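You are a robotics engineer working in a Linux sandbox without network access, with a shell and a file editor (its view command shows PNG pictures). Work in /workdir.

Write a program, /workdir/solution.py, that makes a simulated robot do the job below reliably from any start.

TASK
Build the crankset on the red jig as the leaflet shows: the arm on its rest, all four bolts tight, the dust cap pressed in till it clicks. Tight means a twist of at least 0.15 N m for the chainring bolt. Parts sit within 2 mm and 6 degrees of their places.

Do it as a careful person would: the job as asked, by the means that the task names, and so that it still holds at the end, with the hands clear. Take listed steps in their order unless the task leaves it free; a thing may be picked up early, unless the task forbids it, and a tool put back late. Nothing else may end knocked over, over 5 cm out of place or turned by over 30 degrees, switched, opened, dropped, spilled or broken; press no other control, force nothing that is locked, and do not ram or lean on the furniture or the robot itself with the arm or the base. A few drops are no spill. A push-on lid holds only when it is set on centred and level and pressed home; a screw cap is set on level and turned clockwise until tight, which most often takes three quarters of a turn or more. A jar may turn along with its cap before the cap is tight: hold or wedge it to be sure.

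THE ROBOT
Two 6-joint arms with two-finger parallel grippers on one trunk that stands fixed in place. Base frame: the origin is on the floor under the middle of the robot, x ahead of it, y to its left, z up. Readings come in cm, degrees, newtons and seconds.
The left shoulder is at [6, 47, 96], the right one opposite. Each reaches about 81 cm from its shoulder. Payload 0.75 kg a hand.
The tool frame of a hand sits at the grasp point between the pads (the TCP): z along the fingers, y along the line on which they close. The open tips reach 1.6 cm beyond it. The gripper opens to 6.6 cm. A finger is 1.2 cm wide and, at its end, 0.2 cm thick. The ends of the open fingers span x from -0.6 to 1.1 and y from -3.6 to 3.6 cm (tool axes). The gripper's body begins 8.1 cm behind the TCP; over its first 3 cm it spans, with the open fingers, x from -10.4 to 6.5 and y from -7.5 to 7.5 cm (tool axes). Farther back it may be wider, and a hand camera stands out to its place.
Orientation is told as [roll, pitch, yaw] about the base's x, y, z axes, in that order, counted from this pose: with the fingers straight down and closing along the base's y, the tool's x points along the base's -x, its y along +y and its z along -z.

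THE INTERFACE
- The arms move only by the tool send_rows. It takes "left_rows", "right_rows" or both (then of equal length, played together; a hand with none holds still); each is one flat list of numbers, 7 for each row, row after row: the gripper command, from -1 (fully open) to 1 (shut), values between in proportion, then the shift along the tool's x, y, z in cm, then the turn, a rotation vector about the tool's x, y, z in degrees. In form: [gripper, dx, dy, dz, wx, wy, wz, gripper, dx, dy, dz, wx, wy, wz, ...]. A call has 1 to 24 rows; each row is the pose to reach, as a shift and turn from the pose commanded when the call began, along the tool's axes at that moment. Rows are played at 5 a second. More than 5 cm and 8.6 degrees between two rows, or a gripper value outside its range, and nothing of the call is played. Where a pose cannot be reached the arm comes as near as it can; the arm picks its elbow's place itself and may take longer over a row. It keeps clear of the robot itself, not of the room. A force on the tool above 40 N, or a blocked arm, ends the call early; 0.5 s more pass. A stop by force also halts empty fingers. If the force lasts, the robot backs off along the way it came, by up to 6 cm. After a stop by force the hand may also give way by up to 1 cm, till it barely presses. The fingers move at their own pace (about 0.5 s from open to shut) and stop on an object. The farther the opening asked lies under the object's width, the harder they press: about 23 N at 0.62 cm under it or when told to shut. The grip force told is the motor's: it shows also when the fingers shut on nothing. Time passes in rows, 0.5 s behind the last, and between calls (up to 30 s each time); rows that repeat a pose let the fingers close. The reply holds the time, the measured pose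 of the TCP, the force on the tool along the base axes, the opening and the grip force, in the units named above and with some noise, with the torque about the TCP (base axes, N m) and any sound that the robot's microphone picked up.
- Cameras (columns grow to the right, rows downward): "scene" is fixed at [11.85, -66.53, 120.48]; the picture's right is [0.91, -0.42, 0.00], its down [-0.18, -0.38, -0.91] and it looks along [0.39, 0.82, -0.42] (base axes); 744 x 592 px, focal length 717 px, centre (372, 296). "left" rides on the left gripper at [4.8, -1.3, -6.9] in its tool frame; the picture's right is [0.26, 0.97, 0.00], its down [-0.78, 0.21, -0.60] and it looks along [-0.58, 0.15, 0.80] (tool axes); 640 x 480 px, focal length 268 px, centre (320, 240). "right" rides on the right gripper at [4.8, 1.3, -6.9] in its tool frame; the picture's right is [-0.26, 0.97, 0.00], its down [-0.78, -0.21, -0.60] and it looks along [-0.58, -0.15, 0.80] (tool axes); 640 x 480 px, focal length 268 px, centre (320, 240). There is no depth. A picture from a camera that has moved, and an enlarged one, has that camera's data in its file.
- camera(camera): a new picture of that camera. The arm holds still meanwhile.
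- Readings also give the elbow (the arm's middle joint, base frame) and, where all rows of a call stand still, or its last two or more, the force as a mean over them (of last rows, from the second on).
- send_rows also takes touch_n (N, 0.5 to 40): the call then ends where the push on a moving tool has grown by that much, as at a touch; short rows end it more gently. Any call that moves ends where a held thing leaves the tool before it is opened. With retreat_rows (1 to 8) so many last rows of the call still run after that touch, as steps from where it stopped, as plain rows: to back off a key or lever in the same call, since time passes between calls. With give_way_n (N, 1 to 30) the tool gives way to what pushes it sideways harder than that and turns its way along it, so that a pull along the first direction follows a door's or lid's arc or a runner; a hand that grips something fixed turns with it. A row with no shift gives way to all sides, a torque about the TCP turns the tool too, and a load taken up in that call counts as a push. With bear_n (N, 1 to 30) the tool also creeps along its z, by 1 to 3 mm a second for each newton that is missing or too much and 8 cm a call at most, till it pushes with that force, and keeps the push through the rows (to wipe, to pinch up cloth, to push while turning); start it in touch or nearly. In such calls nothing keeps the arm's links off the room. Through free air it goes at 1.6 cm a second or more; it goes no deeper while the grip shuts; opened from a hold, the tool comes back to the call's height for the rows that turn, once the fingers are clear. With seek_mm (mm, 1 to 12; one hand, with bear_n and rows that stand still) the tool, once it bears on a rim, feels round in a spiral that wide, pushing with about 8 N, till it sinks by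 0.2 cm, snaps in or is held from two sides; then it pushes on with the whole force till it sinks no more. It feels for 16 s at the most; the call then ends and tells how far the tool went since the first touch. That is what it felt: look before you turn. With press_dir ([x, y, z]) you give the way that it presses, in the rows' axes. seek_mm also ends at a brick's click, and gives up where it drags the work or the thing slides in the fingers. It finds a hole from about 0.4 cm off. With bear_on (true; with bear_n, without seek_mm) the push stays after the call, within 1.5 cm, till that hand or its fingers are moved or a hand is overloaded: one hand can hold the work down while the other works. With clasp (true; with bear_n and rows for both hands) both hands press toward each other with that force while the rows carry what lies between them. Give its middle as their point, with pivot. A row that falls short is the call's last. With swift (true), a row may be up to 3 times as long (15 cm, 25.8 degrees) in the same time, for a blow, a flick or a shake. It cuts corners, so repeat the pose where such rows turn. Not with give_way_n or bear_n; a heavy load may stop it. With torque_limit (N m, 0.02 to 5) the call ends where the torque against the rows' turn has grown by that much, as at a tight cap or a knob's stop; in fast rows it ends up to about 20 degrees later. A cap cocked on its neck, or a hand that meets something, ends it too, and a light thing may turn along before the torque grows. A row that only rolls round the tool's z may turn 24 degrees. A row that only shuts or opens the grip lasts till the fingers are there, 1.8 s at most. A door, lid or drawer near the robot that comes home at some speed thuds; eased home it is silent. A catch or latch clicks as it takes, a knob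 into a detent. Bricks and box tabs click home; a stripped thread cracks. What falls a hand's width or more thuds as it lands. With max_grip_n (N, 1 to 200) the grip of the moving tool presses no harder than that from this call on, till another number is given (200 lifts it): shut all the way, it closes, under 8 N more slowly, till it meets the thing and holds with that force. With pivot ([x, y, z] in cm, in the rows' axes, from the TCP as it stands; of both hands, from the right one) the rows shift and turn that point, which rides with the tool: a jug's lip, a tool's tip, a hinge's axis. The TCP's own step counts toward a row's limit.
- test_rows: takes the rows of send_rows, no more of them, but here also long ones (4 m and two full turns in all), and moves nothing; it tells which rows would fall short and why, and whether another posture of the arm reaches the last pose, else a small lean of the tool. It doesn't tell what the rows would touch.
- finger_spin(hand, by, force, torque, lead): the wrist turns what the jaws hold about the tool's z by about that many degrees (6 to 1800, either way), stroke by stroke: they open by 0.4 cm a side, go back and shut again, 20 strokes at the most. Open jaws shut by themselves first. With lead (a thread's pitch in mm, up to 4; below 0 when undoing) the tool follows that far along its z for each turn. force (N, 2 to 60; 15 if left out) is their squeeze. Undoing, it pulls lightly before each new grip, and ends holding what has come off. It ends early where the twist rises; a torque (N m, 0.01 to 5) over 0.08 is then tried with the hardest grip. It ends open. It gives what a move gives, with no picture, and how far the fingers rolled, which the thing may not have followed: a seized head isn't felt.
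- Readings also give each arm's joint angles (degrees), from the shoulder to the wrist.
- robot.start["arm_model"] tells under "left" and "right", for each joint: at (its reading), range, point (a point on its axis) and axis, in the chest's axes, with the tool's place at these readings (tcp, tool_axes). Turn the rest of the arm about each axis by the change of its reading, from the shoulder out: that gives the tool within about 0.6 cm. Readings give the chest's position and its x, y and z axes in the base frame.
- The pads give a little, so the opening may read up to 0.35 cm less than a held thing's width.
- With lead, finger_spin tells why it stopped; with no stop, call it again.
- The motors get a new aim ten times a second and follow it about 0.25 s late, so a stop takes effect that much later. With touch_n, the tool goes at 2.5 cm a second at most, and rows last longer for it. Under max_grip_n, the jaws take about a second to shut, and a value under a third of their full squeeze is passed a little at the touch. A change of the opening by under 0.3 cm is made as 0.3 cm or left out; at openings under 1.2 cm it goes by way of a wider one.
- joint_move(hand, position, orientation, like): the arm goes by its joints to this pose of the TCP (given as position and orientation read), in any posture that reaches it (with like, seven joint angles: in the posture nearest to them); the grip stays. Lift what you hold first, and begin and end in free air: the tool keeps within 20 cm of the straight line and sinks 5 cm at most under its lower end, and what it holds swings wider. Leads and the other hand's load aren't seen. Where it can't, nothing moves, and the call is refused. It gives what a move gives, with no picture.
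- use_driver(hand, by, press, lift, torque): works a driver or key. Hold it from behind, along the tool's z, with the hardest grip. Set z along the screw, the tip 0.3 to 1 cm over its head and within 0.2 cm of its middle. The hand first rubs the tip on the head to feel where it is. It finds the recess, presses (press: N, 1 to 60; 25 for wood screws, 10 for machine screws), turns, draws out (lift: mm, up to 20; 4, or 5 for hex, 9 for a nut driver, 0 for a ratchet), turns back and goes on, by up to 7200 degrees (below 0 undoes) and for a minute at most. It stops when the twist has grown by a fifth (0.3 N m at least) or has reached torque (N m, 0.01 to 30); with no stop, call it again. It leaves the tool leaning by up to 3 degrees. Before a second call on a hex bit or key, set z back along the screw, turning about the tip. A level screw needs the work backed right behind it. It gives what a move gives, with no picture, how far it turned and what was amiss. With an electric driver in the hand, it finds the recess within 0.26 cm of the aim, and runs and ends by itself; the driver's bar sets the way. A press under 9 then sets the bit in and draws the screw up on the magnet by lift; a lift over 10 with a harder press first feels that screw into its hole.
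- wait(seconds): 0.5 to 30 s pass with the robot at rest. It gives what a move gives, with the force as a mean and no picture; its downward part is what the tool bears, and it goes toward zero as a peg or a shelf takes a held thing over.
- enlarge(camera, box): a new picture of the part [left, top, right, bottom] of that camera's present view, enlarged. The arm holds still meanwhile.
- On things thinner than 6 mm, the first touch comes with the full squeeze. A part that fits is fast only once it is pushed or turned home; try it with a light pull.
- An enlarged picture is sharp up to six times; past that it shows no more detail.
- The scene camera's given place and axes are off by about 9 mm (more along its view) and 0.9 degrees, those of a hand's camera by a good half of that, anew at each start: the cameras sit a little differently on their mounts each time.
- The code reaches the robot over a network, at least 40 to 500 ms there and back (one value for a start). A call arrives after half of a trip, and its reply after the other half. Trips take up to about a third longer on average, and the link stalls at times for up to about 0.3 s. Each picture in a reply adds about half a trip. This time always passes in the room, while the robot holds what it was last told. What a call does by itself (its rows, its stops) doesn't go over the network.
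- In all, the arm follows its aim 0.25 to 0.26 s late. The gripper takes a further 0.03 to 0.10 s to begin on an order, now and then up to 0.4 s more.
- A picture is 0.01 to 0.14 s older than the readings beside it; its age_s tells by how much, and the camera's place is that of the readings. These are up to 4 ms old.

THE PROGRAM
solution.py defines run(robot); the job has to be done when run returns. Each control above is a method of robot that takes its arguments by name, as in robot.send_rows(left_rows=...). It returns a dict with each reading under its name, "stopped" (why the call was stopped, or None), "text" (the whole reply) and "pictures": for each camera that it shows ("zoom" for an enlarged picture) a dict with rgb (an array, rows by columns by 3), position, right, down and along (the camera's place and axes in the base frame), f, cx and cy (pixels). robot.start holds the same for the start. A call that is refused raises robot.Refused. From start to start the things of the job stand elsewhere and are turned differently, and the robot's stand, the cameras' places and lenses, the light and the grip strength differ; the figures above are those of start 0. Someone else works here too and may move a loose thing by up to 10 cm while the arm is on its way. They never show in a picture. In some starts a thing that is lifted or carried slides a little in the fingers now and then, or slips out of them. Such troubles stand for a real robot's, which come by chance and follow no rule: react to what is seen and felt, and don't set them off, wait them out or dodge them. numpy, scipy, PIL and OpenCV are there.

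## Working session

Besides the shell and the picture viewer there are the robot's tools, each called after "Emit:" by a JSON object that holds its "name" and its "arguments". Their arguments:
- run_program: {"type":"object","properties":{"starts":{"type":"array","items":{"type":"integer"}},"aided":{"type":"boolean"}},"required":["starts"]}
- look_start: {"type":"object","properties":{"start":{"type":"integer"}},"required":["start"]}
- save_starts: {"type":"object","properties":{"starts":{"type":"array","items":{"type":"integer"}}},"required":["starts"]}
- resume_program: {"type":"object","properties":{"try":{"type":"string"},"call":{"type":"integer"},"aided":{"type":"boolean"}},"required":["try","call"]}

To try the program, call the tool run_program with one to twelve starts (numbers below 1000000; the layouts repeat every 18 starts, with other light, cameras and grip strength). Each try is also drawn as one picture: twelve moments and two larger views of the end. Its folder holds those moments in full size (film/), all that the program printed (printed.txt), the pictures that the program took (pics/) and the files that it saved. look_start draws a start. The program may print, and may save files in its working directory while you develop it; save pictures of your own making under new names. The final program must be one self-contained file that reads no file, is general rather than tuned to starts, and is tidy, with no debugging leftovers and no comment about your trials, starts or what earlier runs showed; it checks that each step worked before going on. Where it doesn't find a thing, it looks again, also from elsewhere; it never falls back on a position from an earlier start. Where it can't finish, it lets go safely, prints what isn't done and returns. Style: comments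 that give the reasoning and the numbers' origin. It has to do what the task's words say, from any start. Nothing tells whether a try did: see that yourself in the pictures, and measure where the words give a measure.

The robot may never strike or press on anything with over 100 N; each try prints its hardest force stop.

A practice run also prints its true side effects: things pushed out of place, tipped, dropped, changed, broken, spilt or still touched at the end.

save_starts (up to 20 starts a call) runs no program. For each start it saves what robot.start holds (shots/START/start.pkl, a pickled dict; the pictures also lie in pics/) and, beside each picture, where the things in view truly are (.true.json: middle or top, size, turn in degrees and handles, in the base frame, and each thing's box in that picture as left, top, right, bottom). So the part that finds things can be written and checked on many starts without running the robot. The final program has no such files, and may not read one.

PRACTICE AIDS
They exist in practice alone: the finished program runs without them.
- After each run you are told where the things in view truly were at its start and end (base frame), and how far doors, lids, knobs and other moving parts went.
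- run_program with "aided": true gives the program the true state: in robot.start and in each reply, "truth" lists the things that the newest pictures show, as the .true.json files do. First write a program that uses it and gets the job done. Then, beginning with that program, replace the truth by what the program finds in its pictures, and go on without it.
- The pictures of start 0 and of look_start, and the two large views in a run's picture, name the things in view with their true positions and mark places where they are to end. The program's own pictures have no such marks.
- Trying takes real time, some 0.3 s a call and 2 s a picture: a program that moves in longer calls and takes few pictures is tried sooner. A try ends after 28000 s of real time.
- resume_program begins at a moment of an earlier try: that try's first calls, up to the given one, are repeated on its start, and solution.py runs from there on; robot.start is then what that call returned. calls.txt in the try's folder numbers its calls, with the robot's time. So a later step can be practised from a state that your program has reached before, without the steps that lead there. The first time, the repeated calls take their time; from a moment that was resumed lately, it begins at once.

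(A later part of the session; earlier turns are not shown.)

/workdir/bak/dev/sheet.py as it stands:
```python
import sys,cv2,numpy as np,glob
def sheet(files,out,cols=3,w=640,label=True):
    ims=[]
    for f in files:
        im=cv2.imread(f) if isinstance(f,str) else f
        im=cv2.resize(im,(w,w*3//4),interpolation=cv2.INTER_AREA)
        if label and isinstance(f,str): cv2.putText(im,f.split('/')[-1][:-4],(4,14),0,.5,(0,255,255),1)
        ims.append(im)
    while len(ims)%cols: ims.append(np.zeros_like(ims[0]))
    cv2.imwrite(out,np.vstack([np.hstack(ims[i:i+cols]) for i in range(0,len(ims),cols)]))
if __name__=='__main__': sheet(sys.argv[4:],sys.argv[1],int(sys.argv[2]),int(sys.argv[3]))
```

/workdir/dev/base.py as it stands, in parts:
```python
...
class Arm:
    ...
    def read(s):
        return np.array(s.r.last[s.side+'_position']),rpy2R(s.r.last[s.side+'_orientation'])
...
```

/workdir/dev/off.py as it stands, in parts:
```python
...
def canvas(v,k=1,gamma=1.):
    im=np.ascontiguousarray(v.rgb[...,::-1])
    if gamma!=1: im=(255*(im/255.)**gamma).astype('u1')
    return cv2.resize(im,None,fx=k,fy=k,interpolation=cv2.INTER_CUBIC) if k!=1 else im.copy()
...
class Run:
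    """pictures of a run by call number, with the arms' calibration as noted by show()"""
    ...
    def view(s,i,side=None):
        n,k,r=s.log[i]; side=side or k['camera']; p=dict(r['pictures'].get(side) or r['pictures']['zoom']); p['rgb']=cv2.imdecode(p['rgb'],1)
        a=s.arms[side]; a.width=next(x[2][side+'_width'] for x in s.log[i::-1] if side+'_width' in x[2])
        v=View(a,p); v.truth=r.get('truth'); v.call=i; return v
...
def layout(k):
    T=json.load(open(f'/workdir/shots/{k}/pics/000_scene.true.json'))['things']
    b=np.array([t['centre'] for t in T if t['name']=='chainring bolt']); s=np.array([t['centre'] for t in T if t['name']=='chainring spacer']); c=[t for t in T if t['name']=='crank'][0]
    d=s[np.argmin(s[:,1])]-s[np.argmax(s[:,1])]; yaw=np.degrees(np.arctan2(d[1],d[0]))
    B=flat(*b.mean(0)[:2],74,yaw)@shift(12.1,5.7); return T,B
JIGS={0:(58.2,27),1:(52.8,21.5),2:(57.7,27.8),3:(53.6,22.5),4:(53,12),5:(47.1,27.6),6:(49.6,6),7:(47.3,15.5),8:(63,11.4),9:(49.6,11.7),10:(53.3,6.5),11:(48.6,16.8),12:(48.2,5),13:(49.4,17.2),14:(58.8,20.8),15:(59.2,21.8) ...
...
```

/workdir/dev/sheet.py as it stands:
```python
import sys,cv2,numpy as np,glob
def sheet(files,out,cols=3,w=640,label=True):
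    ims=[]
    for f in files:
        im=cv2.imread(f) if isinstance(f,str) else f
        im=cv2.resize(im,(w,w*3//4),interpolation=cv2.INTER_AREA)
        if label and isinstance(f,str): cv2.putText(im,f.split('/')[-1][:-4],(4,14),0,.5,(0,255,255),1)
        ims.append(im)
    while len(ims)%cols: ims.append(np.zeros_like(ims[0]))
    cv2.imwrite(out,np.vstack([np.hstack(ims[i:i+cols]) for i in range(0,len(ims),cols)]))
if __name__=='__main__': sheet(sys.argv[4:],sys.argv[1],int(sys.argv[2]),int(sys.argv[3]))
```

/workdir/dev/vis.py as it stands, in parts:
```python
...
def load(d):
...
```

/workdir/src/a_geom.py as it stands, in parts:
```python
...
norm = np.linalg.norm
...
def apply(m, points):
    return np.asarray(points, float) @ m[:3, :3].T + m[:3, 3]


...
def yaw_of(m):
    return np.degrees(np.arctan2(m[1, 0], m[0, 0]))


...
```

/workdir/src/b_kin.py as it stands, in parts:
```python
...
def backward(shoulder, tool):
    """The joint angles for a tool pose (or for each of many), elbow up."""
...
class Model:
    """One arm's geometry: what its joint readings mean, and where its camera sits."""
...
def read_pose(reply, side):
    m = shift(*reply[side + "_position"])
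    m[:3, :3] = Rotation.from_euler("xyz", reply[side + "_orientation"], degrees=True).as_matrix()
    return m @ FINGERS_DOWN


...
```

View /tmp/a.png

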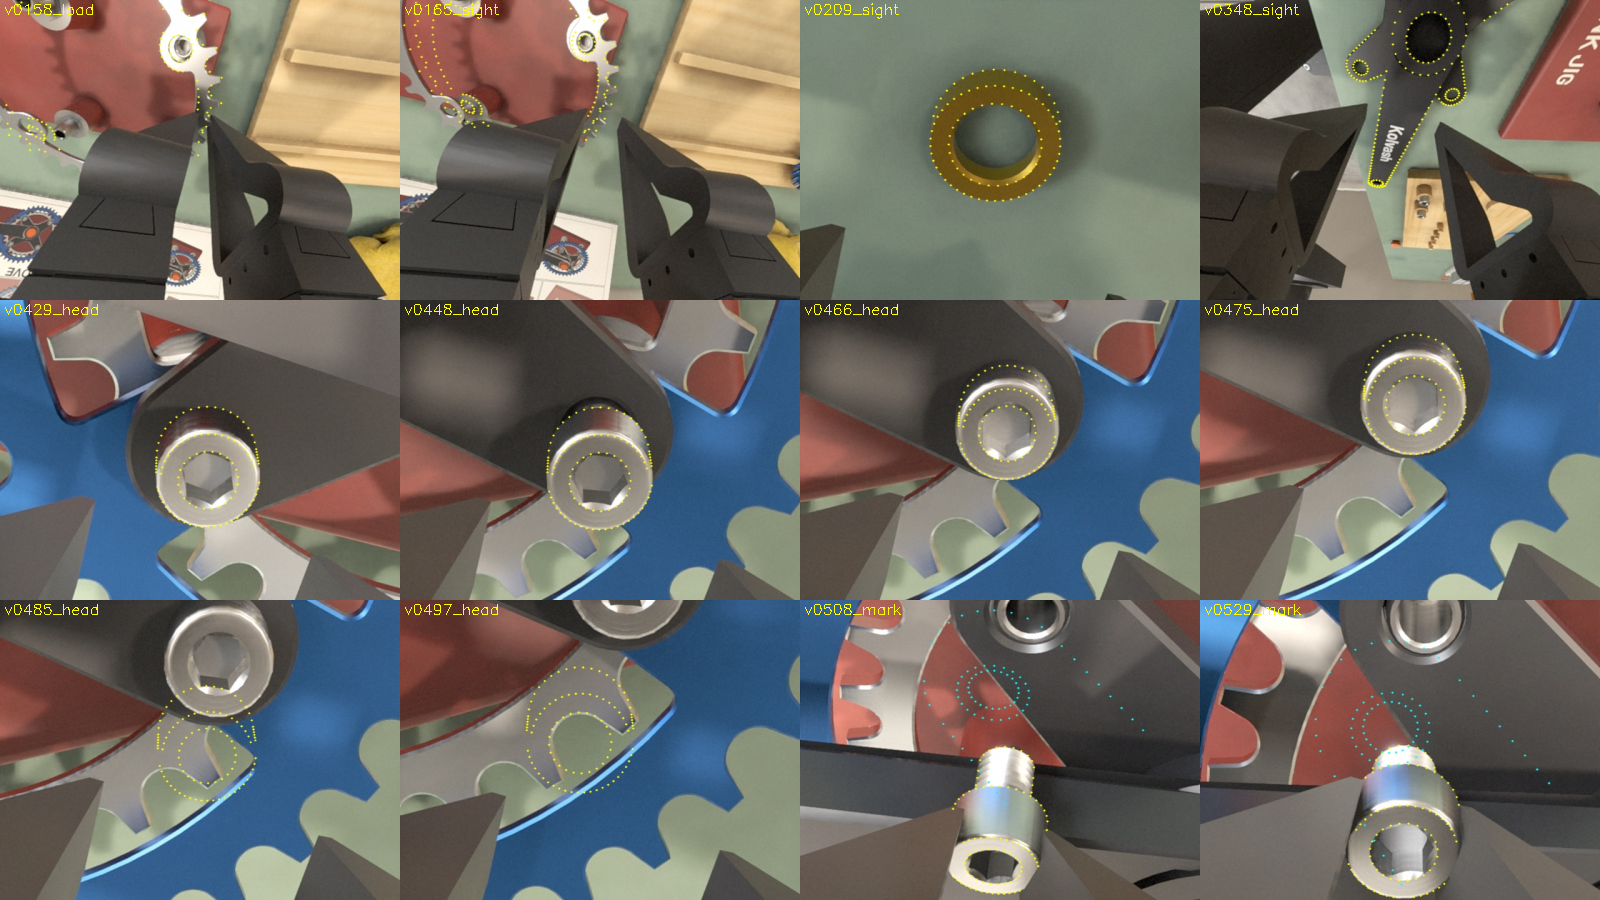

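```bash
cd /workdir && for s in 1 29 13; do head -3 runs/021_start$s/dbg.txt | cut -c1-200; grep "mark" runs/021_start$s/dbg.txt | awk '{printf "%s ", $0; print ""}' | cut -c1-90 | tail -22 | head -20; done; ls runs/021_start1/film | head -20
```

```text
[0 0] == 0 finding the jig and the crank board
[10 14] left [ 0.    0.04 -0.08 -1.09 -1.36  0.3 ] [52.82 21.46 73.9 ] -90.3 [0.32 0.22 0.25 0.24 0.3 ] [0.79 0.86 0.95 0.91 0.81]
[18 26] right [-0.    0.05  0.27 -0.16 -0.39  2.02] [ 48.18 -19.91  74.04] -90.6 [0.24 0.17 0.14 0.16 0.3 ] [0.68 0.84 0.91 0.82 0.76]
[135 214]   mark 0.779 [-0.03  0.01  0.02  0.01  0.01 -0.  ] tilt 0.287 
[142 224]   mark 0.658 [-0.04 -0.01 -0.   -0.02 -0.    0.03] tilt 0.446 
[158 246]   mark 0.453 [ 0.04  0.01  0.02 -0.03  0.03 -0.09] tilt 0.652 
[185 294]   mark 0.385 [-0.01  0.01 -0.    0.01 -0.03 -0.26] tilt 0.483 
[225 356]   mark 0.539 [-0.07 -0.03  0.04  0.01  0.02 -0.  ] tilt 0.852 
[255 409]   mark 0.447 [-0.04  0.06  0.02  0.   -0.02  0.  ] tilt 0.776 
[282 456]   mark 0.395 [-0.   -0.02  0.06 -0.04 -0.01 -0.  ] tilt 0.625 
[310 505]   mark 0.452 [ 0.01 -0.03  0.04  0.01  0.01  0.  ] tilt 0.745 
[325 527]   mark 0.386 [ 0.06  0.05  0.04  0.   -0.    0.08] tilt 0.434 
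[380 624]   mark 0.318 [-0.05 -0.09  0.    0.   -0.01  0.08] tilt 0.361 
[396 648]   mark 0.514 [ 0.02 -0.05 -0.01  0.02  0.01 -0.23] tilt 3.358 
[438 793]   mark 0.449 [-0.01  0.    0.01  0.    0.    0.15] tilt 2.752 
[508 980]   mark 0.079 [ 0.12  0.12  0.05  0.01  0.02 -0.14] tilt 5.455 
[529 1010]   mark 0.108 [-0.04  0.14 -0.   -0.    0.01 -0.28] tilt 0.616 
[548 1037]   mark 0.096 [-0.03  0.16 -0.01 -0.01 -0.01  0.12] tilt 1.466 
[569 1065]   mark 0.07 [-0.03  0.11  0.04 -0.    0.01 -0.22] tilt 0.435 
[588 1091]   mark 0.095 [ 0.19 -0.28  0.    0.01  0.02 -0.12] tilt 0.674 
[609 1120]   mark 0.119 [-0.13  0.14  0.04 -0.01 -0.    0.  ] tilt 0.51 
[616 1129]   mark 0.182 [-0.22  0.23  0.03 -0.   -0.02  0.  ] tilt 0.41 
[623 1139]   mark 0.167 [ 0.01  0.08  0.    0.01 -0.01 -0.  ] tilt 0.696 
[0 0] == 0 finding the jig and the crank board
[10 15] left [ 0.   -0.22  0.37  0.9  -1.23  0.64] [48.14 16.47 73.97] -89.8 [0.27 0.29 0.34 0.29 0.28] [0.86 0.88 0.96 0.93 0.88]
[18 28] right [ 0.    0.07  0.1  -2.38  0.51  0.81] [ 42.8  -21.18  74.11] -90.8 [0.26 0.11 0.13 0.17 0.32] [0.84 0.87 0.86 0.89 0.72]
[55 90]   mark 0.754 [ 0.    0.04 -0.02  0.03  0.01 -0.1 ] tilt 0.666 
[85 147]   mark 0.81 [ 0.    0.02 -0.01  0.02  0.02 -0.02] tilt 0.381 
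[114 202]   mark 0.697 [-0.    0.03 -0.03  0.02  0.02 -0.13] tilt 0.537 
[144 262]   mark 0.641 [ 0.02  0.03 -0.02  0.01  0.03 -0.11] tilt 0.607 
[164 294]   mark 0.395 [ 0.04  0.01  0.06  0.01  0.01 -0.14] tilt 0.186 
[190 342]   mark 0.553 [-0.02  0.03  0.07  0.03  0.05  0.  ] tilt 0.287 
[221 400]   mark 0.539 [ 0.01  0.02  0.09  0.03  0.01 -0.  ] tilt 0.628 
[249 452]   mark 0.526 [ 0.   -0.   -0.    0.01  0.04 -0.  ] tilt 1.009 
[291 533]   mark 0.403 [ 0.03  0.07  0.04 -0.02  0.02 -0.  ] tilt 0.761 
[308 560]   mark 0.447 [ 0.11  0.05  0.01 -0.01  0.02  0.14] tilt 0.584 
[339 628]   mark 0.323 [-0.08  0.07  0.06 -0.03  0.01 -0.28] tilt 1.146 
[361 667]   mark 0.333 [-0.03  0.03 -0.03  0.01  0.   -0.05] tilt 3.28 
[404 827]   mark 0.522 [ 0.01  0.   -0.   -0.02  0.06  0.47] tilt 2.046 
[444 956]   mark 0.461 [-0.03 -0.09 -0.07  0.01  0.02 -0.36] tilt 2.121 
[499 1141]   mark 0.368 [ 0.09  0.03 -0.06 -0.    0.02  0.43] tilt 1.656 
[538 1272]   mark 0.181 [ 0.09  0.22 -0.06 -0.05  0.01  0.  ] tilt 0.908 
[0 0] == 0 finding the jig and the crank board
[10 13] left [-0.    0.08 -0.16  2.8  -2.13 -0.56] [48.4  16.25 73.87] -89.1 [0.31 0.32 0.24 0.28 0.26] [0.86 0.93 0.95 0.95 0.89]
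[18 24] right [ 0.   -0.06  0.04 -0.97 -3.42  1.04] [ 42.92 -20.96  73.98] -88.3 [0.1  0.21 0.27 0.32 0.32] [0.89 0.87 0.94 0.9  0.64]
[49 68]   mark 0.757 [ 0.01  0.04 -0.03 -0.    0.    0.03] tilt 0.334 
[61 85]   mark 0.762 [-0.03  0.06 -0.01  0.02  0.01 -0.01] tilt 1.067 
[92 134]   mark 0.718 [-0.04  0.03 -0.03 -0.01 -0.02  0.12] tilt 0.419 
[118 180]   mark 0.768 [-0.02  0.02 -0.05 -0.    0.01 -0.08] tilt 0.311 
[138 207]   mark 0.464 [-0.    0.03 -0.01  0.    0.02 -0.07] tilt 0.811 
[164 250]   mark 0.526 [-0.06 -0.02 -0.01 -0.02 -0.02  0.  ] tilt 1.546 
[193 297]   mark 0.566 [-0.04  0.04  0.1   0.06  0.01  0.  ] tilt 3.105 
[223 346]   mark 0.316 [-0.16 -0.05 -0.02 -0.01 -0.02  0.  ] tilt 0.204 
[252 394]   mark 0.592 [ 0.03 -0.03  0.1  -0.03 -0.01  0.  ] tilt 1.572 
[269 417]   mark 0.447 [ 0.08  0.08  0.   -0.01  0.02  0.02] tilt 0.586 
[317 518]   mark 0.295 [-0.    0.02  0.12  0.02 -0.03  0.03] tilt 1.077 
[331 537]   mark 0.522 [-0.07  0.    0.02 -0.02 -0.03  0.14] tilt 2.013 
[371 672]   mark 0.414 [ 0.01  0.02  0.05 -0.03  0.05  0.47] tilt 2.181 
[410 793]   mark 0.487 [-0.03 -0.09 -0.09 -0.01  0.   -0.25] tilt 2.682 
[418 802]   mark 0.474 [-0.06 -0.04 -0.04  0.01  0.   -0.25] tilt 4.888 
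[459 949]   mark 0.64 [-0.08 -0.06 -0.01  0.02  0.02 -0.01] tilt 1.667 
[497 1066]   mark 0.263 [ 0.03  0.08 -0.13  0.    0.03  0.  ] tilt 0.69 
00_0s.png
01_37s.png
02_85s.png
03_126s.png
04_182s.png
05_285s.png
06_396s.png
07_613s.png
08_722s.png
09_849s.png
10_1047s.png
11_1195s.png
```

```bash
cd /workdir
python3 - <<'E'
import json
T=json.load(open('/workdir/shots/1/pics/000_right.true.json'))['things']
for t in T:
    if 'key' in t['name'] or 'board' in t['name'] or 'jig' in t['name']: print(t)
E
cat > /tmp/t.py <<'E'
exec(open('/workdir/dev/off.py').read())
R=Run('021_start1'); ims=[]
for i in (12,14,16,18,21,30,35,334):
    try: v=R.view(i)
    except Exception as e: print(i,e); continue
    cv2.imwrite(f'/tmp/k{i:03d}.jpg',canvas(v,1,.8))
E
rm -f /tmp/k*.jpg /tmp/a.png; python3 /tmp/t.py; python3 dev/sheet.py /tmp/a.png 3 533 /tmp/k0*.jpg
```

```text
(no output)
```

View /tmp/a.png

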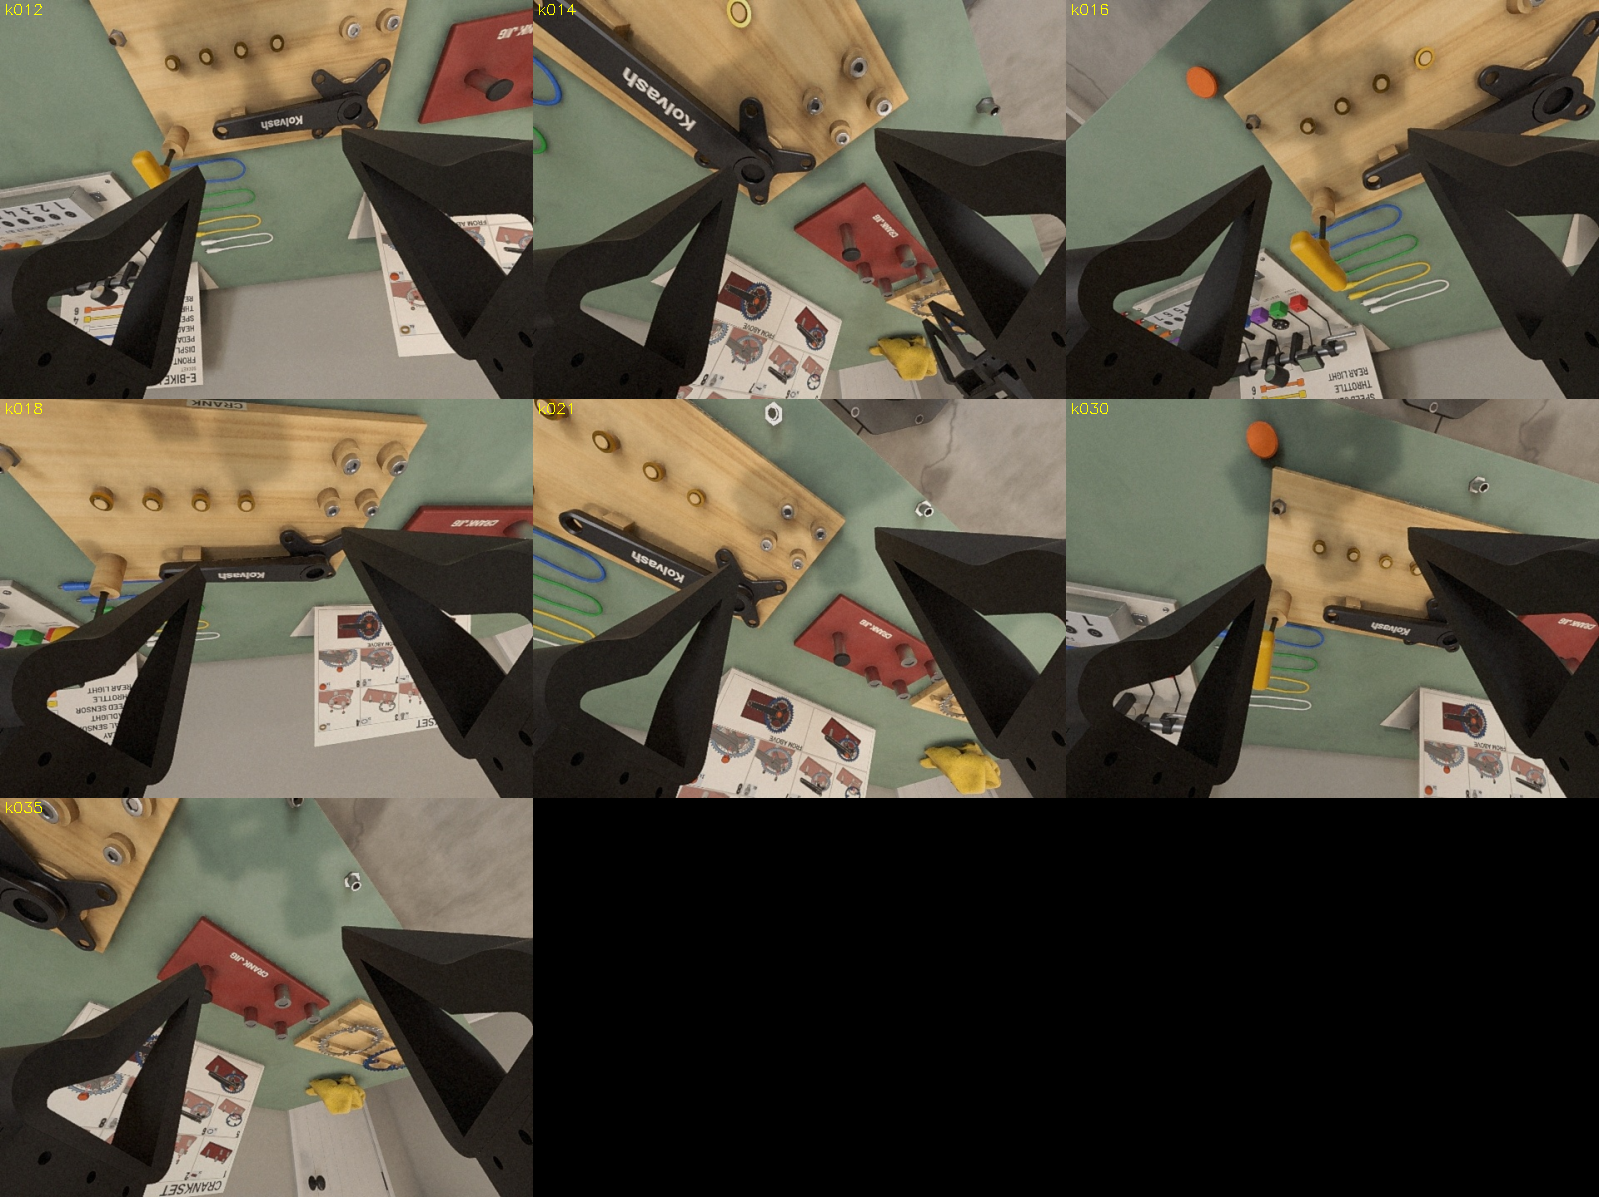

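```bash
cd /workdir && cat > /tmp/t.py <<'E'
exec(open('/workdir/dev/off.py').read())
S=pickle.load(open('/workdir/shots/1/start.pkl','rb'))
for s in('left','right'):
    m=S['arm_model'][s]; print(s,[(j['at'],j['range'],np.round(j['axis'],1).tolist()) for j in m['joints']] if 'joints' in m else m)
    print(S[s+'_joint angles'],backward(Model(s).shoulder,read_pose(S,s)))
R=Run('021_start1')
for i in(14,16,100,343,402):
    r=R.log[i][2]
    if 'left_position' not in r: r=R.log[i-1][2]
    for s in('left','right'): print(s,r[s+'_joint angles'],backward(Model(s).shoulder,read_pose(r,s)))
for k in range(18):
    T,B=layout(k); key=apply(B,(13,5.5,0)); print(k,key[:2],round(norm(key[:2]-(6,-47)),1),round(yaw_of(B)),'board',B[:2,3],'jig',JIGS[k],'ring',[t['centre'][:2] for t in T if t['name']=='small chainring'],'cap',[t['centre'] for t in T if t['name']=='dust cap'])
E
python3 /tmp/t.py; cat dev/map.py dev/plan18.py
```

```text
left {'at': [52.52, 19.52, 0.0, 77.82, 0.0, 83.6, 52.24], 'range': [[-175.0, 175.0], [-104.0, 70.0], [0.0, 0.0], [2.0, 178.0], [-175.0, 175.0], [-105.0, 126.0], [-175.0, 175.0]], 'point': [[6.0, 47.0, -4.8], [6.0, 47.0, 0.0], [6.0, 47.0, 0.0], [15.51, 34.59, 26.29], [27.59, 18.85, 23.73], [33.62, 10.98, 22.45], [33.52, 11.12, 11.98]], 'axis': [[0.0, 0.0, -1.0], [0.7935, 0.6085, 0.0], [0.0, 0.0, 0.0], [0.7935, 0.6085, 0.0], [-0.6035, 0.787, 0.1277], [0.7936, 0.6085, 0.0], [0.01, -0.0131, 0.9999]], 'slides': [False, False, False, False, False, False, False], 'tcp': [33.43, 11.24, 2.48], 'tool_axes': [[-0.9999, 0.004, 0.0092], [0.0042, 0.9999, 0.013], [-0.0092, 0.0131, -0.9999]]}
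[52.5, 19.5, 0.0, 77.8, 0.0, 83.6, 52.2] [-52.53  19.37  78.03   0.03  83.46 -52.33]
right {'at': [42.24, 13.57, 0.0, 82.83, 0.11, 84.45, 41.98], 'range': [[-175.0, 175.0], [-104.0, 70.0], [0.0, 0.0], [2.0, 178.0], [-175.0, 175.0], [-105.0, 126.0], [-175.0, 175.0]], 'point': [[6.0, -47.0, -4.81], [6.0, -47.0, 0.0], [6.0, -47.0, 0.0], [15.5, -38.38, 27.76], [30.21, -25.02, 25.53], [37.57, -18.34, 24.42], [37.44, -18.43, 13.95]], 'axis': [[0.0, 0.0, 1.0], [-0.6722, 0.7404, 0.0], [0.0, 0.0, 0.0], [-0.6722, 0.7404, 0.0], [0.7358, 0.668, -0.1115], [-0.672, 0.7405, 0.0019], [-0.0122, -0.0086, -0.9999]], 'slides': [False, False, False, False, False, False, False], 'tcp': [37.33, -18.51, 4.45], 'tool_axes': [[-0.9999, -0.0034, 0.0115], [-0.0035, 1.0, -0.0085], [-0.0114, -0.0086, -0.9999]]}
[42.2, 13.6, 0.0, 82.8, 0.1, 84.4, 42.0] [42.23 13.51 82.93  0.1  84.42 42.01]
left [28.7, 25.5, 0.0, 99.9, -1.0, 31.5, 0.2] [-28.7   25.37 100.     1.    31.43  -0.21]
right [41.4, 34.9, 0.0, 70.1, 2.2, 70.5, -23.8] [ 41.43  34.78  70.17   2.22  70.41 -23.73]
left [28.7, 25.4, 0.0, 99.9, -1.0, 31.5, 0.2] [-28.72  25.26 100.1    1.02  31.34  -0.25]
right [29.1, 17.6, 0.0, 93.7, 0.2, 68.5, 42.0] [29.09 17.54 93.78  0.16 68.55 42.13]
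left [56.1, 52.5, 0.0, 64.0, -1.4, 59.2, 5.9] [-56.06  52.35  64.09   1.41  59.16  -5.97]
right [-7.6, -21.6, 0.0, 127.2, 0.0, 73.4, -9.4] [ -7.54 -21.67 127.29  -0.04  73.36  -9.33]
left [-6.0, -21.2, 0.0, 127.2, -0.9, 74.8, -6.0] [  5.97 -21.25 127.27   0.91  74.69   5.93]
right [57.7, 56.4, 0.0, 56.8, 7.0, 48.0, -22.8] [ 57.71  56.24  56.96   7.05  47.86 -22.75]
left [33.0, 44.3, 0.0, 62.3, -10.3, 60.0, 31.9] [-32.95  44.17  62.41  10.27  59.9  -31.97]
right [-6.9, -21.9, 0.0, 127.0, 0.2, 73.2, -8.9] [ -6.84 -21.97 127.04   0.19  73.14  -8.89]
0 [ 57.45 -26.41] 55.4 -88 board [ 51.52 -13.6 ] jig (58.2, 27) ring [[57.9, 48.0]] cap [[46.2, 18.7, 74.6]]
1 [ 53.48 -33.28] 49.4 -91 board [ 48.2  -20.19] jig (52.8, 21.5) ring [[50.9, 40.0]] cap [[36.2, -37.1, 74.6]]
2 [ 58.02 -24.07] 56.8 -91 board [ 52.85 -10.94] jig (57.7, 27.8) ring [[52.4, 44.4]] cap [[44.1, 11.3, 74.6]]
3 [ 53.  -29.6] 50.1 -90 board [ 47.5 -16.6] jig (53.6, 22.5) ring [[51.0, 39.3]] cap [[34.4, -29.4, 74.6]]
4 [ 52.27 -39.26] 46.9 -89 board [ 46.45 -26.4 ] jig (53, 12) ring [[50.6, 31.4]] cap [[34.5, -8.5, 74.6]]
5 [ 49.66 -28.31] 47.5 -90 board [ 44.05 -15.35] jig (47.1, 27.6) ring [[41.3, 45.3]] cap [[33.8, 19.7, 74.6]]
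6 [ 48.  -44.6] 42.1 -90 board [ 42.5 -31.6] jig (49.6, 6) ring [[45.7, 25.2]] cap [[33.9, -33.6, 76.3]]
7 [ 48.  -34.6] 43.8 -90 board [ 42.5 -21.6] jig (47.3, 15.5) ring [[49.2, 38.6]] cap [[29.7, -12.2, 74.6]]
8 [ 63.  -39.6] 57.5 -90 board [ 57.5 -26.6] jig (63, 11.4) ring [[64.2, 31.3]] cap [[48.1, 0.1, 74.6]]
9 [ 48.  -39.6] 42.6 -90 board [ 42.5 -26.6] jig (49.6, 11.7) ring [[43.7, 32.6]] cap [[37.0, -7.3, 74.6]]
10 [ 51.17 -46.76] 45.2 -89 board [ 45.35 -33.9 ] jig (53.3, 6.5) ring [[46.5, 26.9]] cap [[38.0, -7.1, 74.6]]
11 [ 48.  -34.6] 43.8 -90 board [ 42.5 -21.6] jig (48.6, 16.8) ring [[44.3, 38.5]] cap [[30.1, -0.8, 74.6]]
12 [ 48.  -44.6] 42.1 -90 board [ 42.5 -31.6] jig (48.2, 5) ring [[42.9, 27.6]] cap [[29.1, -40.9, 74.6]]
13 [ 48.68 -33.81] 44.7 -88 board [ 42.75 -21.  ] jig (49.4, 17.2) ring [[47.7, 37.6]] cap [[31.4, -0.1, 74.6]]
14 [ 57.88 -30.13] 54.6 -91 board [ 52.6  -17.04] jig (58.8, 20.8) ring [[53.6, 39.7]] cap [[41.3, -2.3, 74.6]]
15 [ 58.  -29.6] 54.8 -90 board [ 52.5 -16.6] jig (59.2, 21.8) ring [[53.3, 43.0]] cap [[39.7, -15.3, 74.6]]
16 [ 47.64 -39.09] 42.4 -90 board [ 42.25 -26.05] jig (49.1, 13.2) ring [[43.1, 28.6]] cap [[39.9, -45.9, 74.6]]
17 [ 60.09 -33.14] 55.8 -90 board [ 54.7 -20.1] jig (57.5, 21.3) ring [[57.5, 39.4]] cap [[45.2, 7.1, 74.6]]
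__name__='x'; exec(open('/workdir/dev/plan18.py').read())
def mapim(H,extra=(),s=6,x0=28,x1=78,y0=-55,y1=50):
    im=np.full(((x1-x0)*s,(y1-y0)*s,3),255,'u1'); f=lambda p:np.c_[(y1-p[:,1])*s,(x1-p[:,0])*s].astype(np.int32)
    for p in f(TABLE_GRID[H.bare>0]): cv2.circle(im,tuple(p.tolist()),3,(190,240,190),-1)
    for b in H.room()[1:]: cv2.polylines(im,[cv2.convexHull(f(corners_of(b)))],True,(0,0,0))
    for b,c in extra: cv2.polylines(im,[cv2.convexHull(f(corners_of(b)))],True,c)
    for a in H.arms:
        for r in (60,70): cv2.polylines(im,[f(a.base+polar(r,np.arange(-90,90,2)))],False,(255,120,0))
    return im
"""dry run of the planner on all layouts"""
exec(open('/workdir/dev/off.py').read())
class Fake:
    Refused=Exception; notes=[]
def world(k):
    T,B=layout(k); r=Fake(); r.start=pickle.load(open(f'/workdir/shots/{k}/start.pkl','rb')); H=Job(r)
    JY={}
    H.board=B; H.jig=J=flat(*JIGS[k],74,JY.get(k,yaw_of(B)))
    for kk in (k+18,):
        if kk in S20: _,_,H.jig,H.board=overview(kk); J,B=H.jig,H.board
    H.furnish(J,JIG_BLOCKS); H.furnish(B,BOARD_BLOCKS)
    H.parts=[Part(kind,B@place) for kind,places in((SPACER,SPACER_PEGS),(BOLT,BOLT_CUPS),(CRANK,[CRANK_STAND])) for place in places]
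    seen=[]
    for kk in (k,k+18):
        for f in glob.glob(f'/workdir/shots/{kk}/pics/*.true.json'):
            for t in json.load(open(f))['things']:
                if any(t['name']==s['name'] and norm(np.array(t['centre'])-s['centre'])<1 for s in seen): continue
                seen.append(t)
    for t in seen:
        x,y,z=t['centre']; lv=74+1.7*(z>75.6)
        if t['name']=='sleeve nut': H.parts.append(Part(NUT.forms[t['tilt']>45],flat(x,y,lv,t['yaw'])))
        if t['name']=='dust cap': H.parts.append(Part(CAP,flat(x,y,lv)))
        if 'chainring'==t['name'][6:]: H.parts.append(Part(SMALL_RING if t['name'][0]=='s' else LARGE_RING,flat(x,y,76.9,t['yaw'])))
    s,l=H.of_kind(SMALL_RING)[0],H.of_kind(LARGE_RING)[0]; d=s.pose[:3,3]-l.pose[:3,3]
    H.furnish(flat(*(s.pose+l.pose)[:2,3]/2,74,np.degrees(np.arctan2(d[1],d[0]))),RING_BOARD_BLOCKS)
    g=apply(inv(B),TABLE_GRID.reshape(-1,3)); ok=(g[:,1]>-15)&(g[:,1]<15)&(g[:,0]<28)&(g[:,0]>-50)
    for b in H.slabs[1:]: ok&=~within(b,TABLE_GRID)
    H.bare=ok.reshape(H.bare.shape).astype('u1'); H.parts.sort(key=lambda p:norm(p.pose[:3,3]-H.left.base))
    return H
def dry(k):
    H=world(k); out=[]
    def best(arm,part,goal):
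        t=transfers(part.kind,*(H.grasp_costs(arm,part,p) for p in(part.pose,goal))); i=np.unravel_index(np.argmin(t),t.shape); return '%s%.0f/%d'%(arm.side[0],t[i],LEANS[i[2]])
    def move(arm,part,goal): out.append(best(arm,part,goal)+'>'); part.pose=goal
    H.move=move
    def fit_part(part,goal,*a):
        for _ in range(3):
            if part.kind is not part.kind.upright: out.append('U'); H.stand_up(part)
        H.bring_in_reach(part,goal); out.append(best(H.left,part,goal)+' '); part.pose=H.plan(H.left,part,goal)[1]
    H.fit_part=fit_part
    def tighten(i):
        p=H.of_kind(BOLT)[i]; s=H.hole(i,BOLT_SEAT); l,a,b=H.longest_stroke(p,np.array([raised(s,.74),s])); out.append('[%d/%d] '%(a-b,l)); p.pose=s
    for n,f,*a in H.steps()[2:-1]:
        if 'finding' in n: continue
        if n[-1] not in '234' and 'tight' not in n: out.append('\n     '*(n[:4] in('bolt',))+n[:2].upper()+':')
        try: (tighten if 'tight' in n else f)(*a)
        except (Mishap,IndexError) as e: out.append('XXX ')
    print('%2d'%k,''.join(out),flush=True)
if __name__=='__main__':
    for k in map(int,sys.argv[1:]): t=time.time(); dry(k)
```

```bash
cd /workdir && cat > /tmp/t.py <<'E'
exec(open('/workdir/dev/off.py').read())
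for d in('021_start29','021_start13','021_start1'):
    R=Run(d); seen={}
    for i,(n,k,r) in enumerate(R.log):
        for l in r['text'].split('\n'):
            if not l.startswith(('left_','right_','chest','time')) and l: seen.setdefault(l[:110],[]).append(i)
    print(d); [print('  ',l,v[:6]) for l,v in seen.items() if 'stopped in' not in l and 'pict' not in l and 'played' not in l]
R=Run('021_start29'); print(R.log[548][2].keys())
for i in range(538,556):
    n,k,r=R.log[i]
    if n=='send_rows': print(i,len(k['left_rows'])//7,r['left_position'],r['left_width'],r['left_contact_force'])
E
python3 /tmp/t.py | cut -c1-600; cd runs/021_start29; rm -f /tmp/a.png; python3 ../../dev/sheet.py /tmp/a.png 3 533 v0538_mark.jpg v0543_sight.jpg v0558_sight.jpg
```

```text
021_start29
   left joints allow a turn about the tool's z of: [170.0, -170.0] [3, 9, 151, 153, 189, 191]
   taken [4, 6, 8, 10, 12, 14]
   left joints allow a turn about the tool's z of: [220.0, -130.0] [5, 360]
   left joints allow a turn about the tool's z of: [130.0, -220.0] [7]
   right joints allow a turn about the tool's z of: [140.0, -200.0] [11, 129]
   right joints allow a turn about the tool's z of: [190.0, -150.0] [13, 323, 325, 326]
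   right joints allow a turn about the tool's z of: [130.0, -220.0] [15, 17]
   left joints allow a turn about the tool's z of: [160.0, -180.0] [19, 62, 84, 86, 87, 88]
   right joints allow a turn about the tool's z of: [170.0, -170.0] [20, 29, 34, 100, 102, 103]
   5.98 times; it has an f, cx and cy of its own [22, 23, 24, 25, 26, 27]
   right joints allow a turn about the tool's z of: [150.0, -190.0] [36, 38, 39, 40, 41]
   5.20 times; it has an f, cx and cy of its own [37]
   right joints allow a turn about the tool's z of: [150.0, -200.0] [42, 44, 45, 46, 322]
   6.00 times; it has an f, cx and cy of its own [43, 49, 55, 90, 101, 114]
   right joints allow a turn about the tool's z of: [180.0, -160.0] [47, 74, 105, 135, 182, 212]
   left joints allow a turn about the tool's z of: [180.0, -160.0] [48, 50, 51, 52, 53, 106]
   left joints allow a turn about the tool's z of: [160.0, -190.0] [54, 56, 57, 58, 59, 60]
   right joints allow a turn about the tool's z of: [180.0, -170.0] [63, 65, 66, 67, 68, 69]
   5.57 times; it has an f, cx and cy of its own [64]
   left joints allow a turn about the tool's z of: [190.0, -150.0] [75, 77, 78, 79, 80, 81]
   5.82 times; it has an f, cx and cy of its own [76]
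   5.93 times; it has an f, cx and cy of its own [85]
   5.52 times; it has an f, cx and cy of its own [93]
   left joints allow a turn about the tool's z of: [190.0, -160.0] [108, 109, 110, 111, 112]
   right joints allow a turn about the tool's z of: [310.0, -30.0] [122, 125, 128]
   4.85 times; it has an f, cx and cy of its own [123]
   right joints allow a turn about the tool's z of: [320.0, -30.0] [124, 126, 127]
   right joints allow a turn about the tool's z of: [120.0, -230.0] [130, 134]
   right joints allow a turn about the tool's z of: [110.0, -230.0] [132, 133]
   5.66 times; it has an f, cx and cy of its own [137]
   left joints allow a turn about the tool's z of: [170.0, -180.0] [143, 145, 146, 147, 148, 149]
   left joints allow a turn about the tool's z of: [200.0, -140.0] [163, 165, 166, 167, 168, 169]
   right joints allow a turn about the tool's z of: [170.0, -180.0] [198, 200, 201, 202, 203, 204]
   right joints allow a turn about the tool's z of: [140.0, -210.0] [229, 231, 232, 233, 234]
   right joints allow a turn about the tool's z of: [160.0, -180.0] [271, 272]
   left joints allow a turn about the tool's z of: [150.0, -190.0] [284, 285, 286, 287, 288, 289]
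   left joints allow a turn about the tool's z of: [140.0, -200.0] [298, 300, 301, 302, 303, 304]
   right joints allow a turn about the tool's z of: [40.0, -310.0] [317, 321]
   right joints allow a turn about the tool's z of: [30.0, -310.0] [319, 320]
   right joints allow a turn about the tool's z of: [190.0, -160.0] [327]
   left joints allow a turn about the tool's z of: [120.0, -230.0] [329]
   left joints allow a turn about the tool's z of: [110.0, -230.0] [331, 332, 333, 334, 335, 336]
   left joints allow a turn about the tool's z of: [230.0, -110.0] [337]
   left joints allow a turn about the tool's z of: [300.0, -40.0] [338, 340, 341, 342, 343, 344]
   4.81 times; it has an f, cx and cy of its own [361]
   left joints allow a turn about the tool's z of: [210.0, -130.0] [362, 363, 364, 365, 366, 368]
   left joints allow a turn about the tool's z of: [240.0, -100.0] [370, 375, 380, 385, 388, 390]
   left joints allow a turn about the tool's z of: [220.0, -120.0] [372, 373, 377, 378, 382, 383]
   left joints allow a turn about the tool's z of: [150.0, -200.0] [403, 405, 406, 407, 408, 409]
   5.08 times; it has an f, cx and cy of its own [404]
   left joints allow a turn about the tool's z of: [260.0, -90.0] [413, 418, 423, 427, 429, 430]
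   left joints allow a turn about the tool's z of: [100.0, -240.0] [415, 416, 420, 421, 425, 426]
   left joints allow a turn about the tool's z of: [180.0, -170.0] [435, 437, 438, 439, 440, 441]
   left joints allow a turn about the tool's z of: [210.0, -140.0] [443]
   5.05 times; it has an f, cx and cy of its own [444]
   left joints allow a turn about the tool's z of: [230.0, -120.0] [451, 477]
   left joints allow a turn about the tool's z of: [270.0, -80.0] [453, 454, 455, 456, 457, 458]
   left joints allow a turn about the tool's z of: [270.0, -70.0] [463, 464, 465, 466, 467, 468]
   5.16 times; it has an f, cx and cy of its own [538]
   heard: snap [548]
021_start13
   left joints allow a turn about the tool's z of: [170.0, -170.0] [3, 9, 126, 128, 163, 165]
   taken [4, 6, 8, 10, 12, 14]
   left joints allow a turn about the tool's z of: [220.0, -130.0] [5, 359, 360, 361]
   left joints allow a turn about the tool's z of: [130.0, -220.0] [7]
   right joints allow a turn about the tool's z of: [140.0, -200.0] [11]
   right joints allow a turn about the tool's z of: [190.0, -150.0] [13, 106, 110, 301, 303, 304]
   right joints allow a turn about the tool's z of: [130.0, -210.0] [15, 204, 205]
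   right joints allow a turn about the tool's z of: [130.0, -220.0] [17]
   left joints allow a turn about the tool's z of: [160.0, -180.0] [19, 70, 91, 93, 94, 95]
   right joints allow a turn about the tool's z of: [170.0, -170.0] [20, 29, 37, 173, 176, 179]
   5.98 times; it has an f, cx and cy of its own [22, 23, 25, 26, 28, 33]
   6.00 times; it has an f, cx and cy of its own [24, 27, 31, 32, 39, 54]
   5.93 times; it has an f, cx and cy of its own [34]
   right joints allow a turn about the tool's z of: [180.0, -160.0] [40, 83, 111, 157, 185, 214]
   left joints allow a turn about the tool's z of: [180.0, -160.0] [41, 43, 44, 45, 46, 47]
   left joints allow a turn about the tool's z of: [150.0, -190.0] [48, 50, 51, 52, 260, 262]
   5.16 times; it has an f, cx and cy of its own [49]
   left joints allow a turn about the tool's z of: [160.0, -190.0] [53]
   left joints allow a turn about the tool's z of: [170.0, -180.0] [55, 117, 119, 120, 121, 122]
   5.45 times; it has an f, cx and cy of its own [56]
   left joints allow a turn about the tool's z of: [210.0, -130.0] [60, 62, 63, 64, 65, 66]
   4.21 times; it has an f, cx and cy of its own [61, 418]
   right joints allow a turn about the tool's z of: [190.0, -160.0] [71, 73, 74, 75, 76, 77]
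   4.74 times; it has an f, cx and cy of its own [72]
   right joints allow a turn about the tool's z of: [170.0, -180.0] [78, 80, 81, 175, 177, 178]
   right joints allow a turn about the tool's z of: [160.0, -180.0] [82]
   5.71 times; it has an f, cx and cy of its own [85, 147, 492, 524, 543, 555]
   5.11 times; it has an f, cx and cy of its own [92]
   right joints allow a turn about the tool's z of: [310.0, -30.0] [100, 102, 103, 104]
   4.29 times; it has an f, cx and cy of its own [101]
   right joints allow a turn about the tool's z of: [200.0, -150.0] [108, 109]
   5.08 times; it has an f, cx and cy of its own [113]
   5.25 times; it has an f, cx and cy of its own [118]
   left joints allow a turn about the tool's z of: [200.0, -140.0] [137, 139, 140, 141, 142, 143]
   right joints allow a turn about the tool's z of: [180.0, -170.0] [146, 148, 149, 150, 151, 152]
   left joints allow a turn about the tool's z of: [180.0, -170.0] [158, 160, 161, 162, 186, 188]
   5.47 times; it has an f, cx and cy of its own [174]
   right joints allow a turn about the tool's z of: [140.0, -210.0] [202, 206, 207, 208]
   5.33 times; it has an f, cx and cy of its own [203]
   5.38 times; it has an f, cx and cy of its own [232, 454]
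   right joints allow a turn about the tool's z of: [40.0, -300.0] [277, 279, 280, 281, 282, 283]
   right joints allow a turn about the tool's z of: [150.0, -200.0] [300]
   left joints allow a turn about the tool's z of: [300.0, -40.0] [308, 310, 311, 312, 313, 314]
   left joints allow a turn about the tool's z of: [110.0, -230.0] [316, 318, 319, 320, 321, 322]
   4.66 times; it has an f, cx and cy of its own [331]
   left joints allow a turn about the tool's z of: [210.0, -140.0] [332, 336, 338, 363]
   left joints allow a turn about the tool's z of: [240.0, -100.0] [340, 345, 350, 355, 358, 458]
   left joints allow a turn about the tool's z of: [220.0, -120.0] [342, 343, 347, 348, 352, 353]
   4.51 times; it has an f, cx and cy of its own [371, 459]
   left joints allow a turn about the tool's z of: [270.0, -80.0] [380, 385, 390, 394, 396, 397]
   5.65 times; it has an f, cx and cy of its own [403, 562, 574, 601]
   4.40 times; it has an f, cx and cy of its own [410]
   left joints allow a turn about the tool's z of: [200.0, -150.0] [411, 412, 413, 414, 415, 416]
   left joints allow a turn about the tool's z of: [190.0, -150.0] [419, 420, 421, 422, 423]
   left joints allow a turn about the tool's z of: [260.0, -80.0] [449]
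   left joints allow a turn about the tool's z of: [240.0, -110.0] [460, 461, 462, 463, 464]
   left joints allow a turn about the tool's z of: [230.0, -110.0] [465]
   left joints allow a turn about the tool's z of: [270.0, -70.0] [469, 474, 479, 483, 485, 486]
   4.38 times; it has an f, cx and cy of its own [497]
   5.85 times; it has an f, cx and cy of its own [502]
   5.66 times; it has an f, cx and cy of its own [504, 581]
   heard: snap [507]
   5.78 times; it has an f, cx and cy of its own [517]
   5.77 times; it has an f, cx and cy of its own [536, 632]
021_start1
   left joints allow a turn about the tool's z of: [170.0, -170.0] [3, 9, 63, 148, 150, 171]
   taken [4, 6, 8, 10, 12, 14]
   left joints allow a turn about the tool's z of: [220.0, -120.0] [5, 177, 509, 510, 511]
   left joints allow a turn about the tool's z of: [120.0, -220.0] [7]
   right joints allow a turn about the tool's z of: [140.0, -200.0] [11, 263, 265, 266, 267, 268]
   right joints allow a turn about the tool's z of: [200.0, -150.0] [13, 341]
   right joints allow a turn about the tool's z of: [130.0, -210.0] [15, 17]
   left joints allow a turn about the tool's z of: [170.0, -180.0] [19, 80, 111, 192, 208, 210]
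   right joints allow a turn about the tool's z of: [170.0, -170.0] [20, 29, 34, 233, 236, 237]
   5.98 times; it has an f, cx and cy of its own [22, 23, 24, 25, 26, 27]
   6.00 times; it has an f, cx and cy of its own [31, 33, 36, 46, 110, 194]
   right joints allow a turn about the tool's z of: [180.0, -160.0] [37, 94, 126, 169, 207, 216]
   left joints allow a turn about the tool's z of: [150.0, -200.0] [38]
   left joints allow a turn about the tool's z of: [200.0, -150.0] [40, 41, 42, 43]
   left joints allow a turn about the tool's z of: [190.0, -150.0] [44, 134, 136, 137, 138, 139]
   left joints allow a turn about the tool's z of: [160.0, -180.0] [45, 47, 48, 49, 50, 51]
   left joints allow a turn about the tool's z of: [180.0, -160.0] [65, 66, 67, 68, 69, 95]
   left joints allow a turn about the tool's z of: [180.0, -170.0] [70, 72, 73, 74, 75, 76]
   5.29 times; it has an f, cx and cy of its own [71]
   right joints allow a turn about the tool's z of: [160.0, -180.0] [81, 83, 88, 121, 123, 124]
   5.47 times; it has an f, cx and cy of its own [82, 649]
   right joints allow a turn about the tool's z of: [170.0, -180.0] [84, 85, 86, 87, 235, 290]
   right joints allow a turn about the tool's z of: [190.0, -150.0] [89, 91, 92, 93, 343, 344]
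   left joints allow a turn about the tool's z of: [150.0, -190.0] [103, 105, 106, 107, 108, 109]
   right joints allow a turn about the tool's z of: [210.0, -130.0] [112, 114, 115, 116, 117, 118]
   5.11 times; it has an f, cx and cy of its own [135]
   5.58 times; it has an f, cx and cy of its own [142]
   left joints allow a turn about the tool's z of: [200.0, -140.0] [159, 160, 161, 162, 163, 164]
   right joints allow a turn about the tool's z of: [180.0, -170.0] [193, 195, 196, 197, 198, 199]
   5.93 times; it has an f, cx and cy of its own [234, 291]
   5.87 times; it has an f, cx and cy of its own [264]
   left joints allow a turn about the tool's z of: [160.0, -190.0] [317, 319, 320, 321, 322, 323]
   right joints allow a turn about the tool's z of: [240.0, -100.0] [333, 340]
   right joints allow a turn about the tool's z of: [250.0, -100.0] [335, 336, 337, 338, 339]
   left joints allow a turn about the tool's z of: [110.0, -230.0] [347, 349, 350, 351, 352, 353]
   left joints allow a turn about the tool's z of: [210.0, -140.0] [363, 365, 366, 395]
   left joints allow a turn about the tool's z of: [110.0, -240.0] [385]
   4.66 times; it has an f, cx and cy of its own [396]
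   left joints allow a turn about the tool's z of: [240.0, -110.0] [405, 410, 415, 420, 423]
   left joints allow a turn about the tool's z of: [210.0, -130.0] [407, 408, 412, 413, 417, 418]
   stops so far: 1, the hardest at 40 N [424, 425, 426, 427, 428, 430]
   5.65 times; it has an f, cx and cy of its own [431]
   left joints allow a turn about the tool's z of: [130.0, -220.0] [437]
   4.71 times; it has an f, cx and cy of its own [438]
   left joints allow a turn about the tool's z of: [130.0, -210.0] [439, 440, 441, 442, 443, 444]
   left joints allow a turn about the tool's z of: [140.0, -210.0] [445]
   left joints allow a turn about the tool's z of: [260.0, -80.0] [449, 454, 467, 476, 486, 490]
   left joints allow a turn about the tool's z of: [100.0, -240.0] [451, 452, 456, 457, 488, 489]
   left joints allow a turn about the tool's z of: [230.0, -110.0] [507]
   4.67 times; it has an f, cx and cy of its own [508]
   stops so far: 2, the hardest at 40 N [511, 512, 513, 514, 516, 517]
   left joints allow a turn about the tool's z of: [220.0, -130.0] [512, 514, 516, 517, 518]
   5.42 times; it has an f, cx and cy of its own [529]
   stops so far: 3, the hardest at 40 N [532, 533, 534, 535, 537, 538]
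   5.33 times; it has an f, cx and cy of its own [548]
   stops so far: 4, the hardest at 40 N [552, 553, 554, 555, 557, 558]
   5.52 times; it has an f, cx and cy of its own [569, 588]
   stops so far: 5, the hardest at 40 N [572, 573, 574, 575, 577, 578]
   stops so far: 6, the hardest at 40 N [591, 592, 593, 594, 596, 597]
   5.85 times; it has an f, cx and cy of its own [630]
   stops so far: 7, the hardest at 40 N [633, 634, 635, 636, 638, 639]
   stops so far: 8, the hardest at 40 N [653, 654, 655, 656, 658, 659]
dict_keys(['stopped', 'text', 'time', 'left_position', 'left_orientation', 'left_contact_force', 'left_ft_torque', 'left_width', 'left_grip_force', 'left_joint angles', 'left_elbow', 'right_position', 'right_orientation', 'right_contact_force', 'right_ft_torque', 'right_width', 'right_grip_force', 'right_joint angles', 'right_elbow', "left joints allow a turn about the tool's z of", 'chest position', 'chest axes', 'heard', 'pictures'])
539 4 [48.48, 16.37, 83.63] 2.64 [-6.3, 5.1, 2.5]
540 1 [48.49, 16.39, 83.73] 2.64 [2.9, -2.6, 0.0]
541 1 [48.49, 16.39, 83.71] 4.03 [-0.5, -0.1, -0.2]
542 5 [48.56, 16.33, 86.89] 4.03 [2.2, -1.0, -6.8]
544 1 [48.39, 16.42, 87.51] 4.03 [8.0, -7.0, -4.3]
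546 3 [48.5, 16.57, 85.87] 0.0 [0.7, 0.2, 4.1]
547 2 [48.5, 16.39, 84.32] 0.0 [1.9, -1.2, 7.1]
548 13 [48.5, 16.41, 84.37] 0.0 [-6.7, 4.1, -1.3]
549 2 [48.36, 16.54, 84.24] 0.0 [2.2, -0.9, 3.7]
550 4 [48.41, 16.53, 84.25] 0.0 [0.7, -0.3, 1.6]
551 13 [48.4, 16.52, 84.36] 0.0 [-7.1, 3.9, -2.1]
552 2 [48.42, 16.53, 84.26] 0.0 [2.2, -2.1, 3.3]
553 13 [48.44, 16.55, 84.24] 0.0 [4.0, -2.0, -1.2]
554 2 [48.5, 16.42, 84.41] 0.0 [1.7, -1.1, 3.9]
555 13 [48.48, 16.44, 84.43] 0.0 [-2.9, 2.7, -1.9]
```

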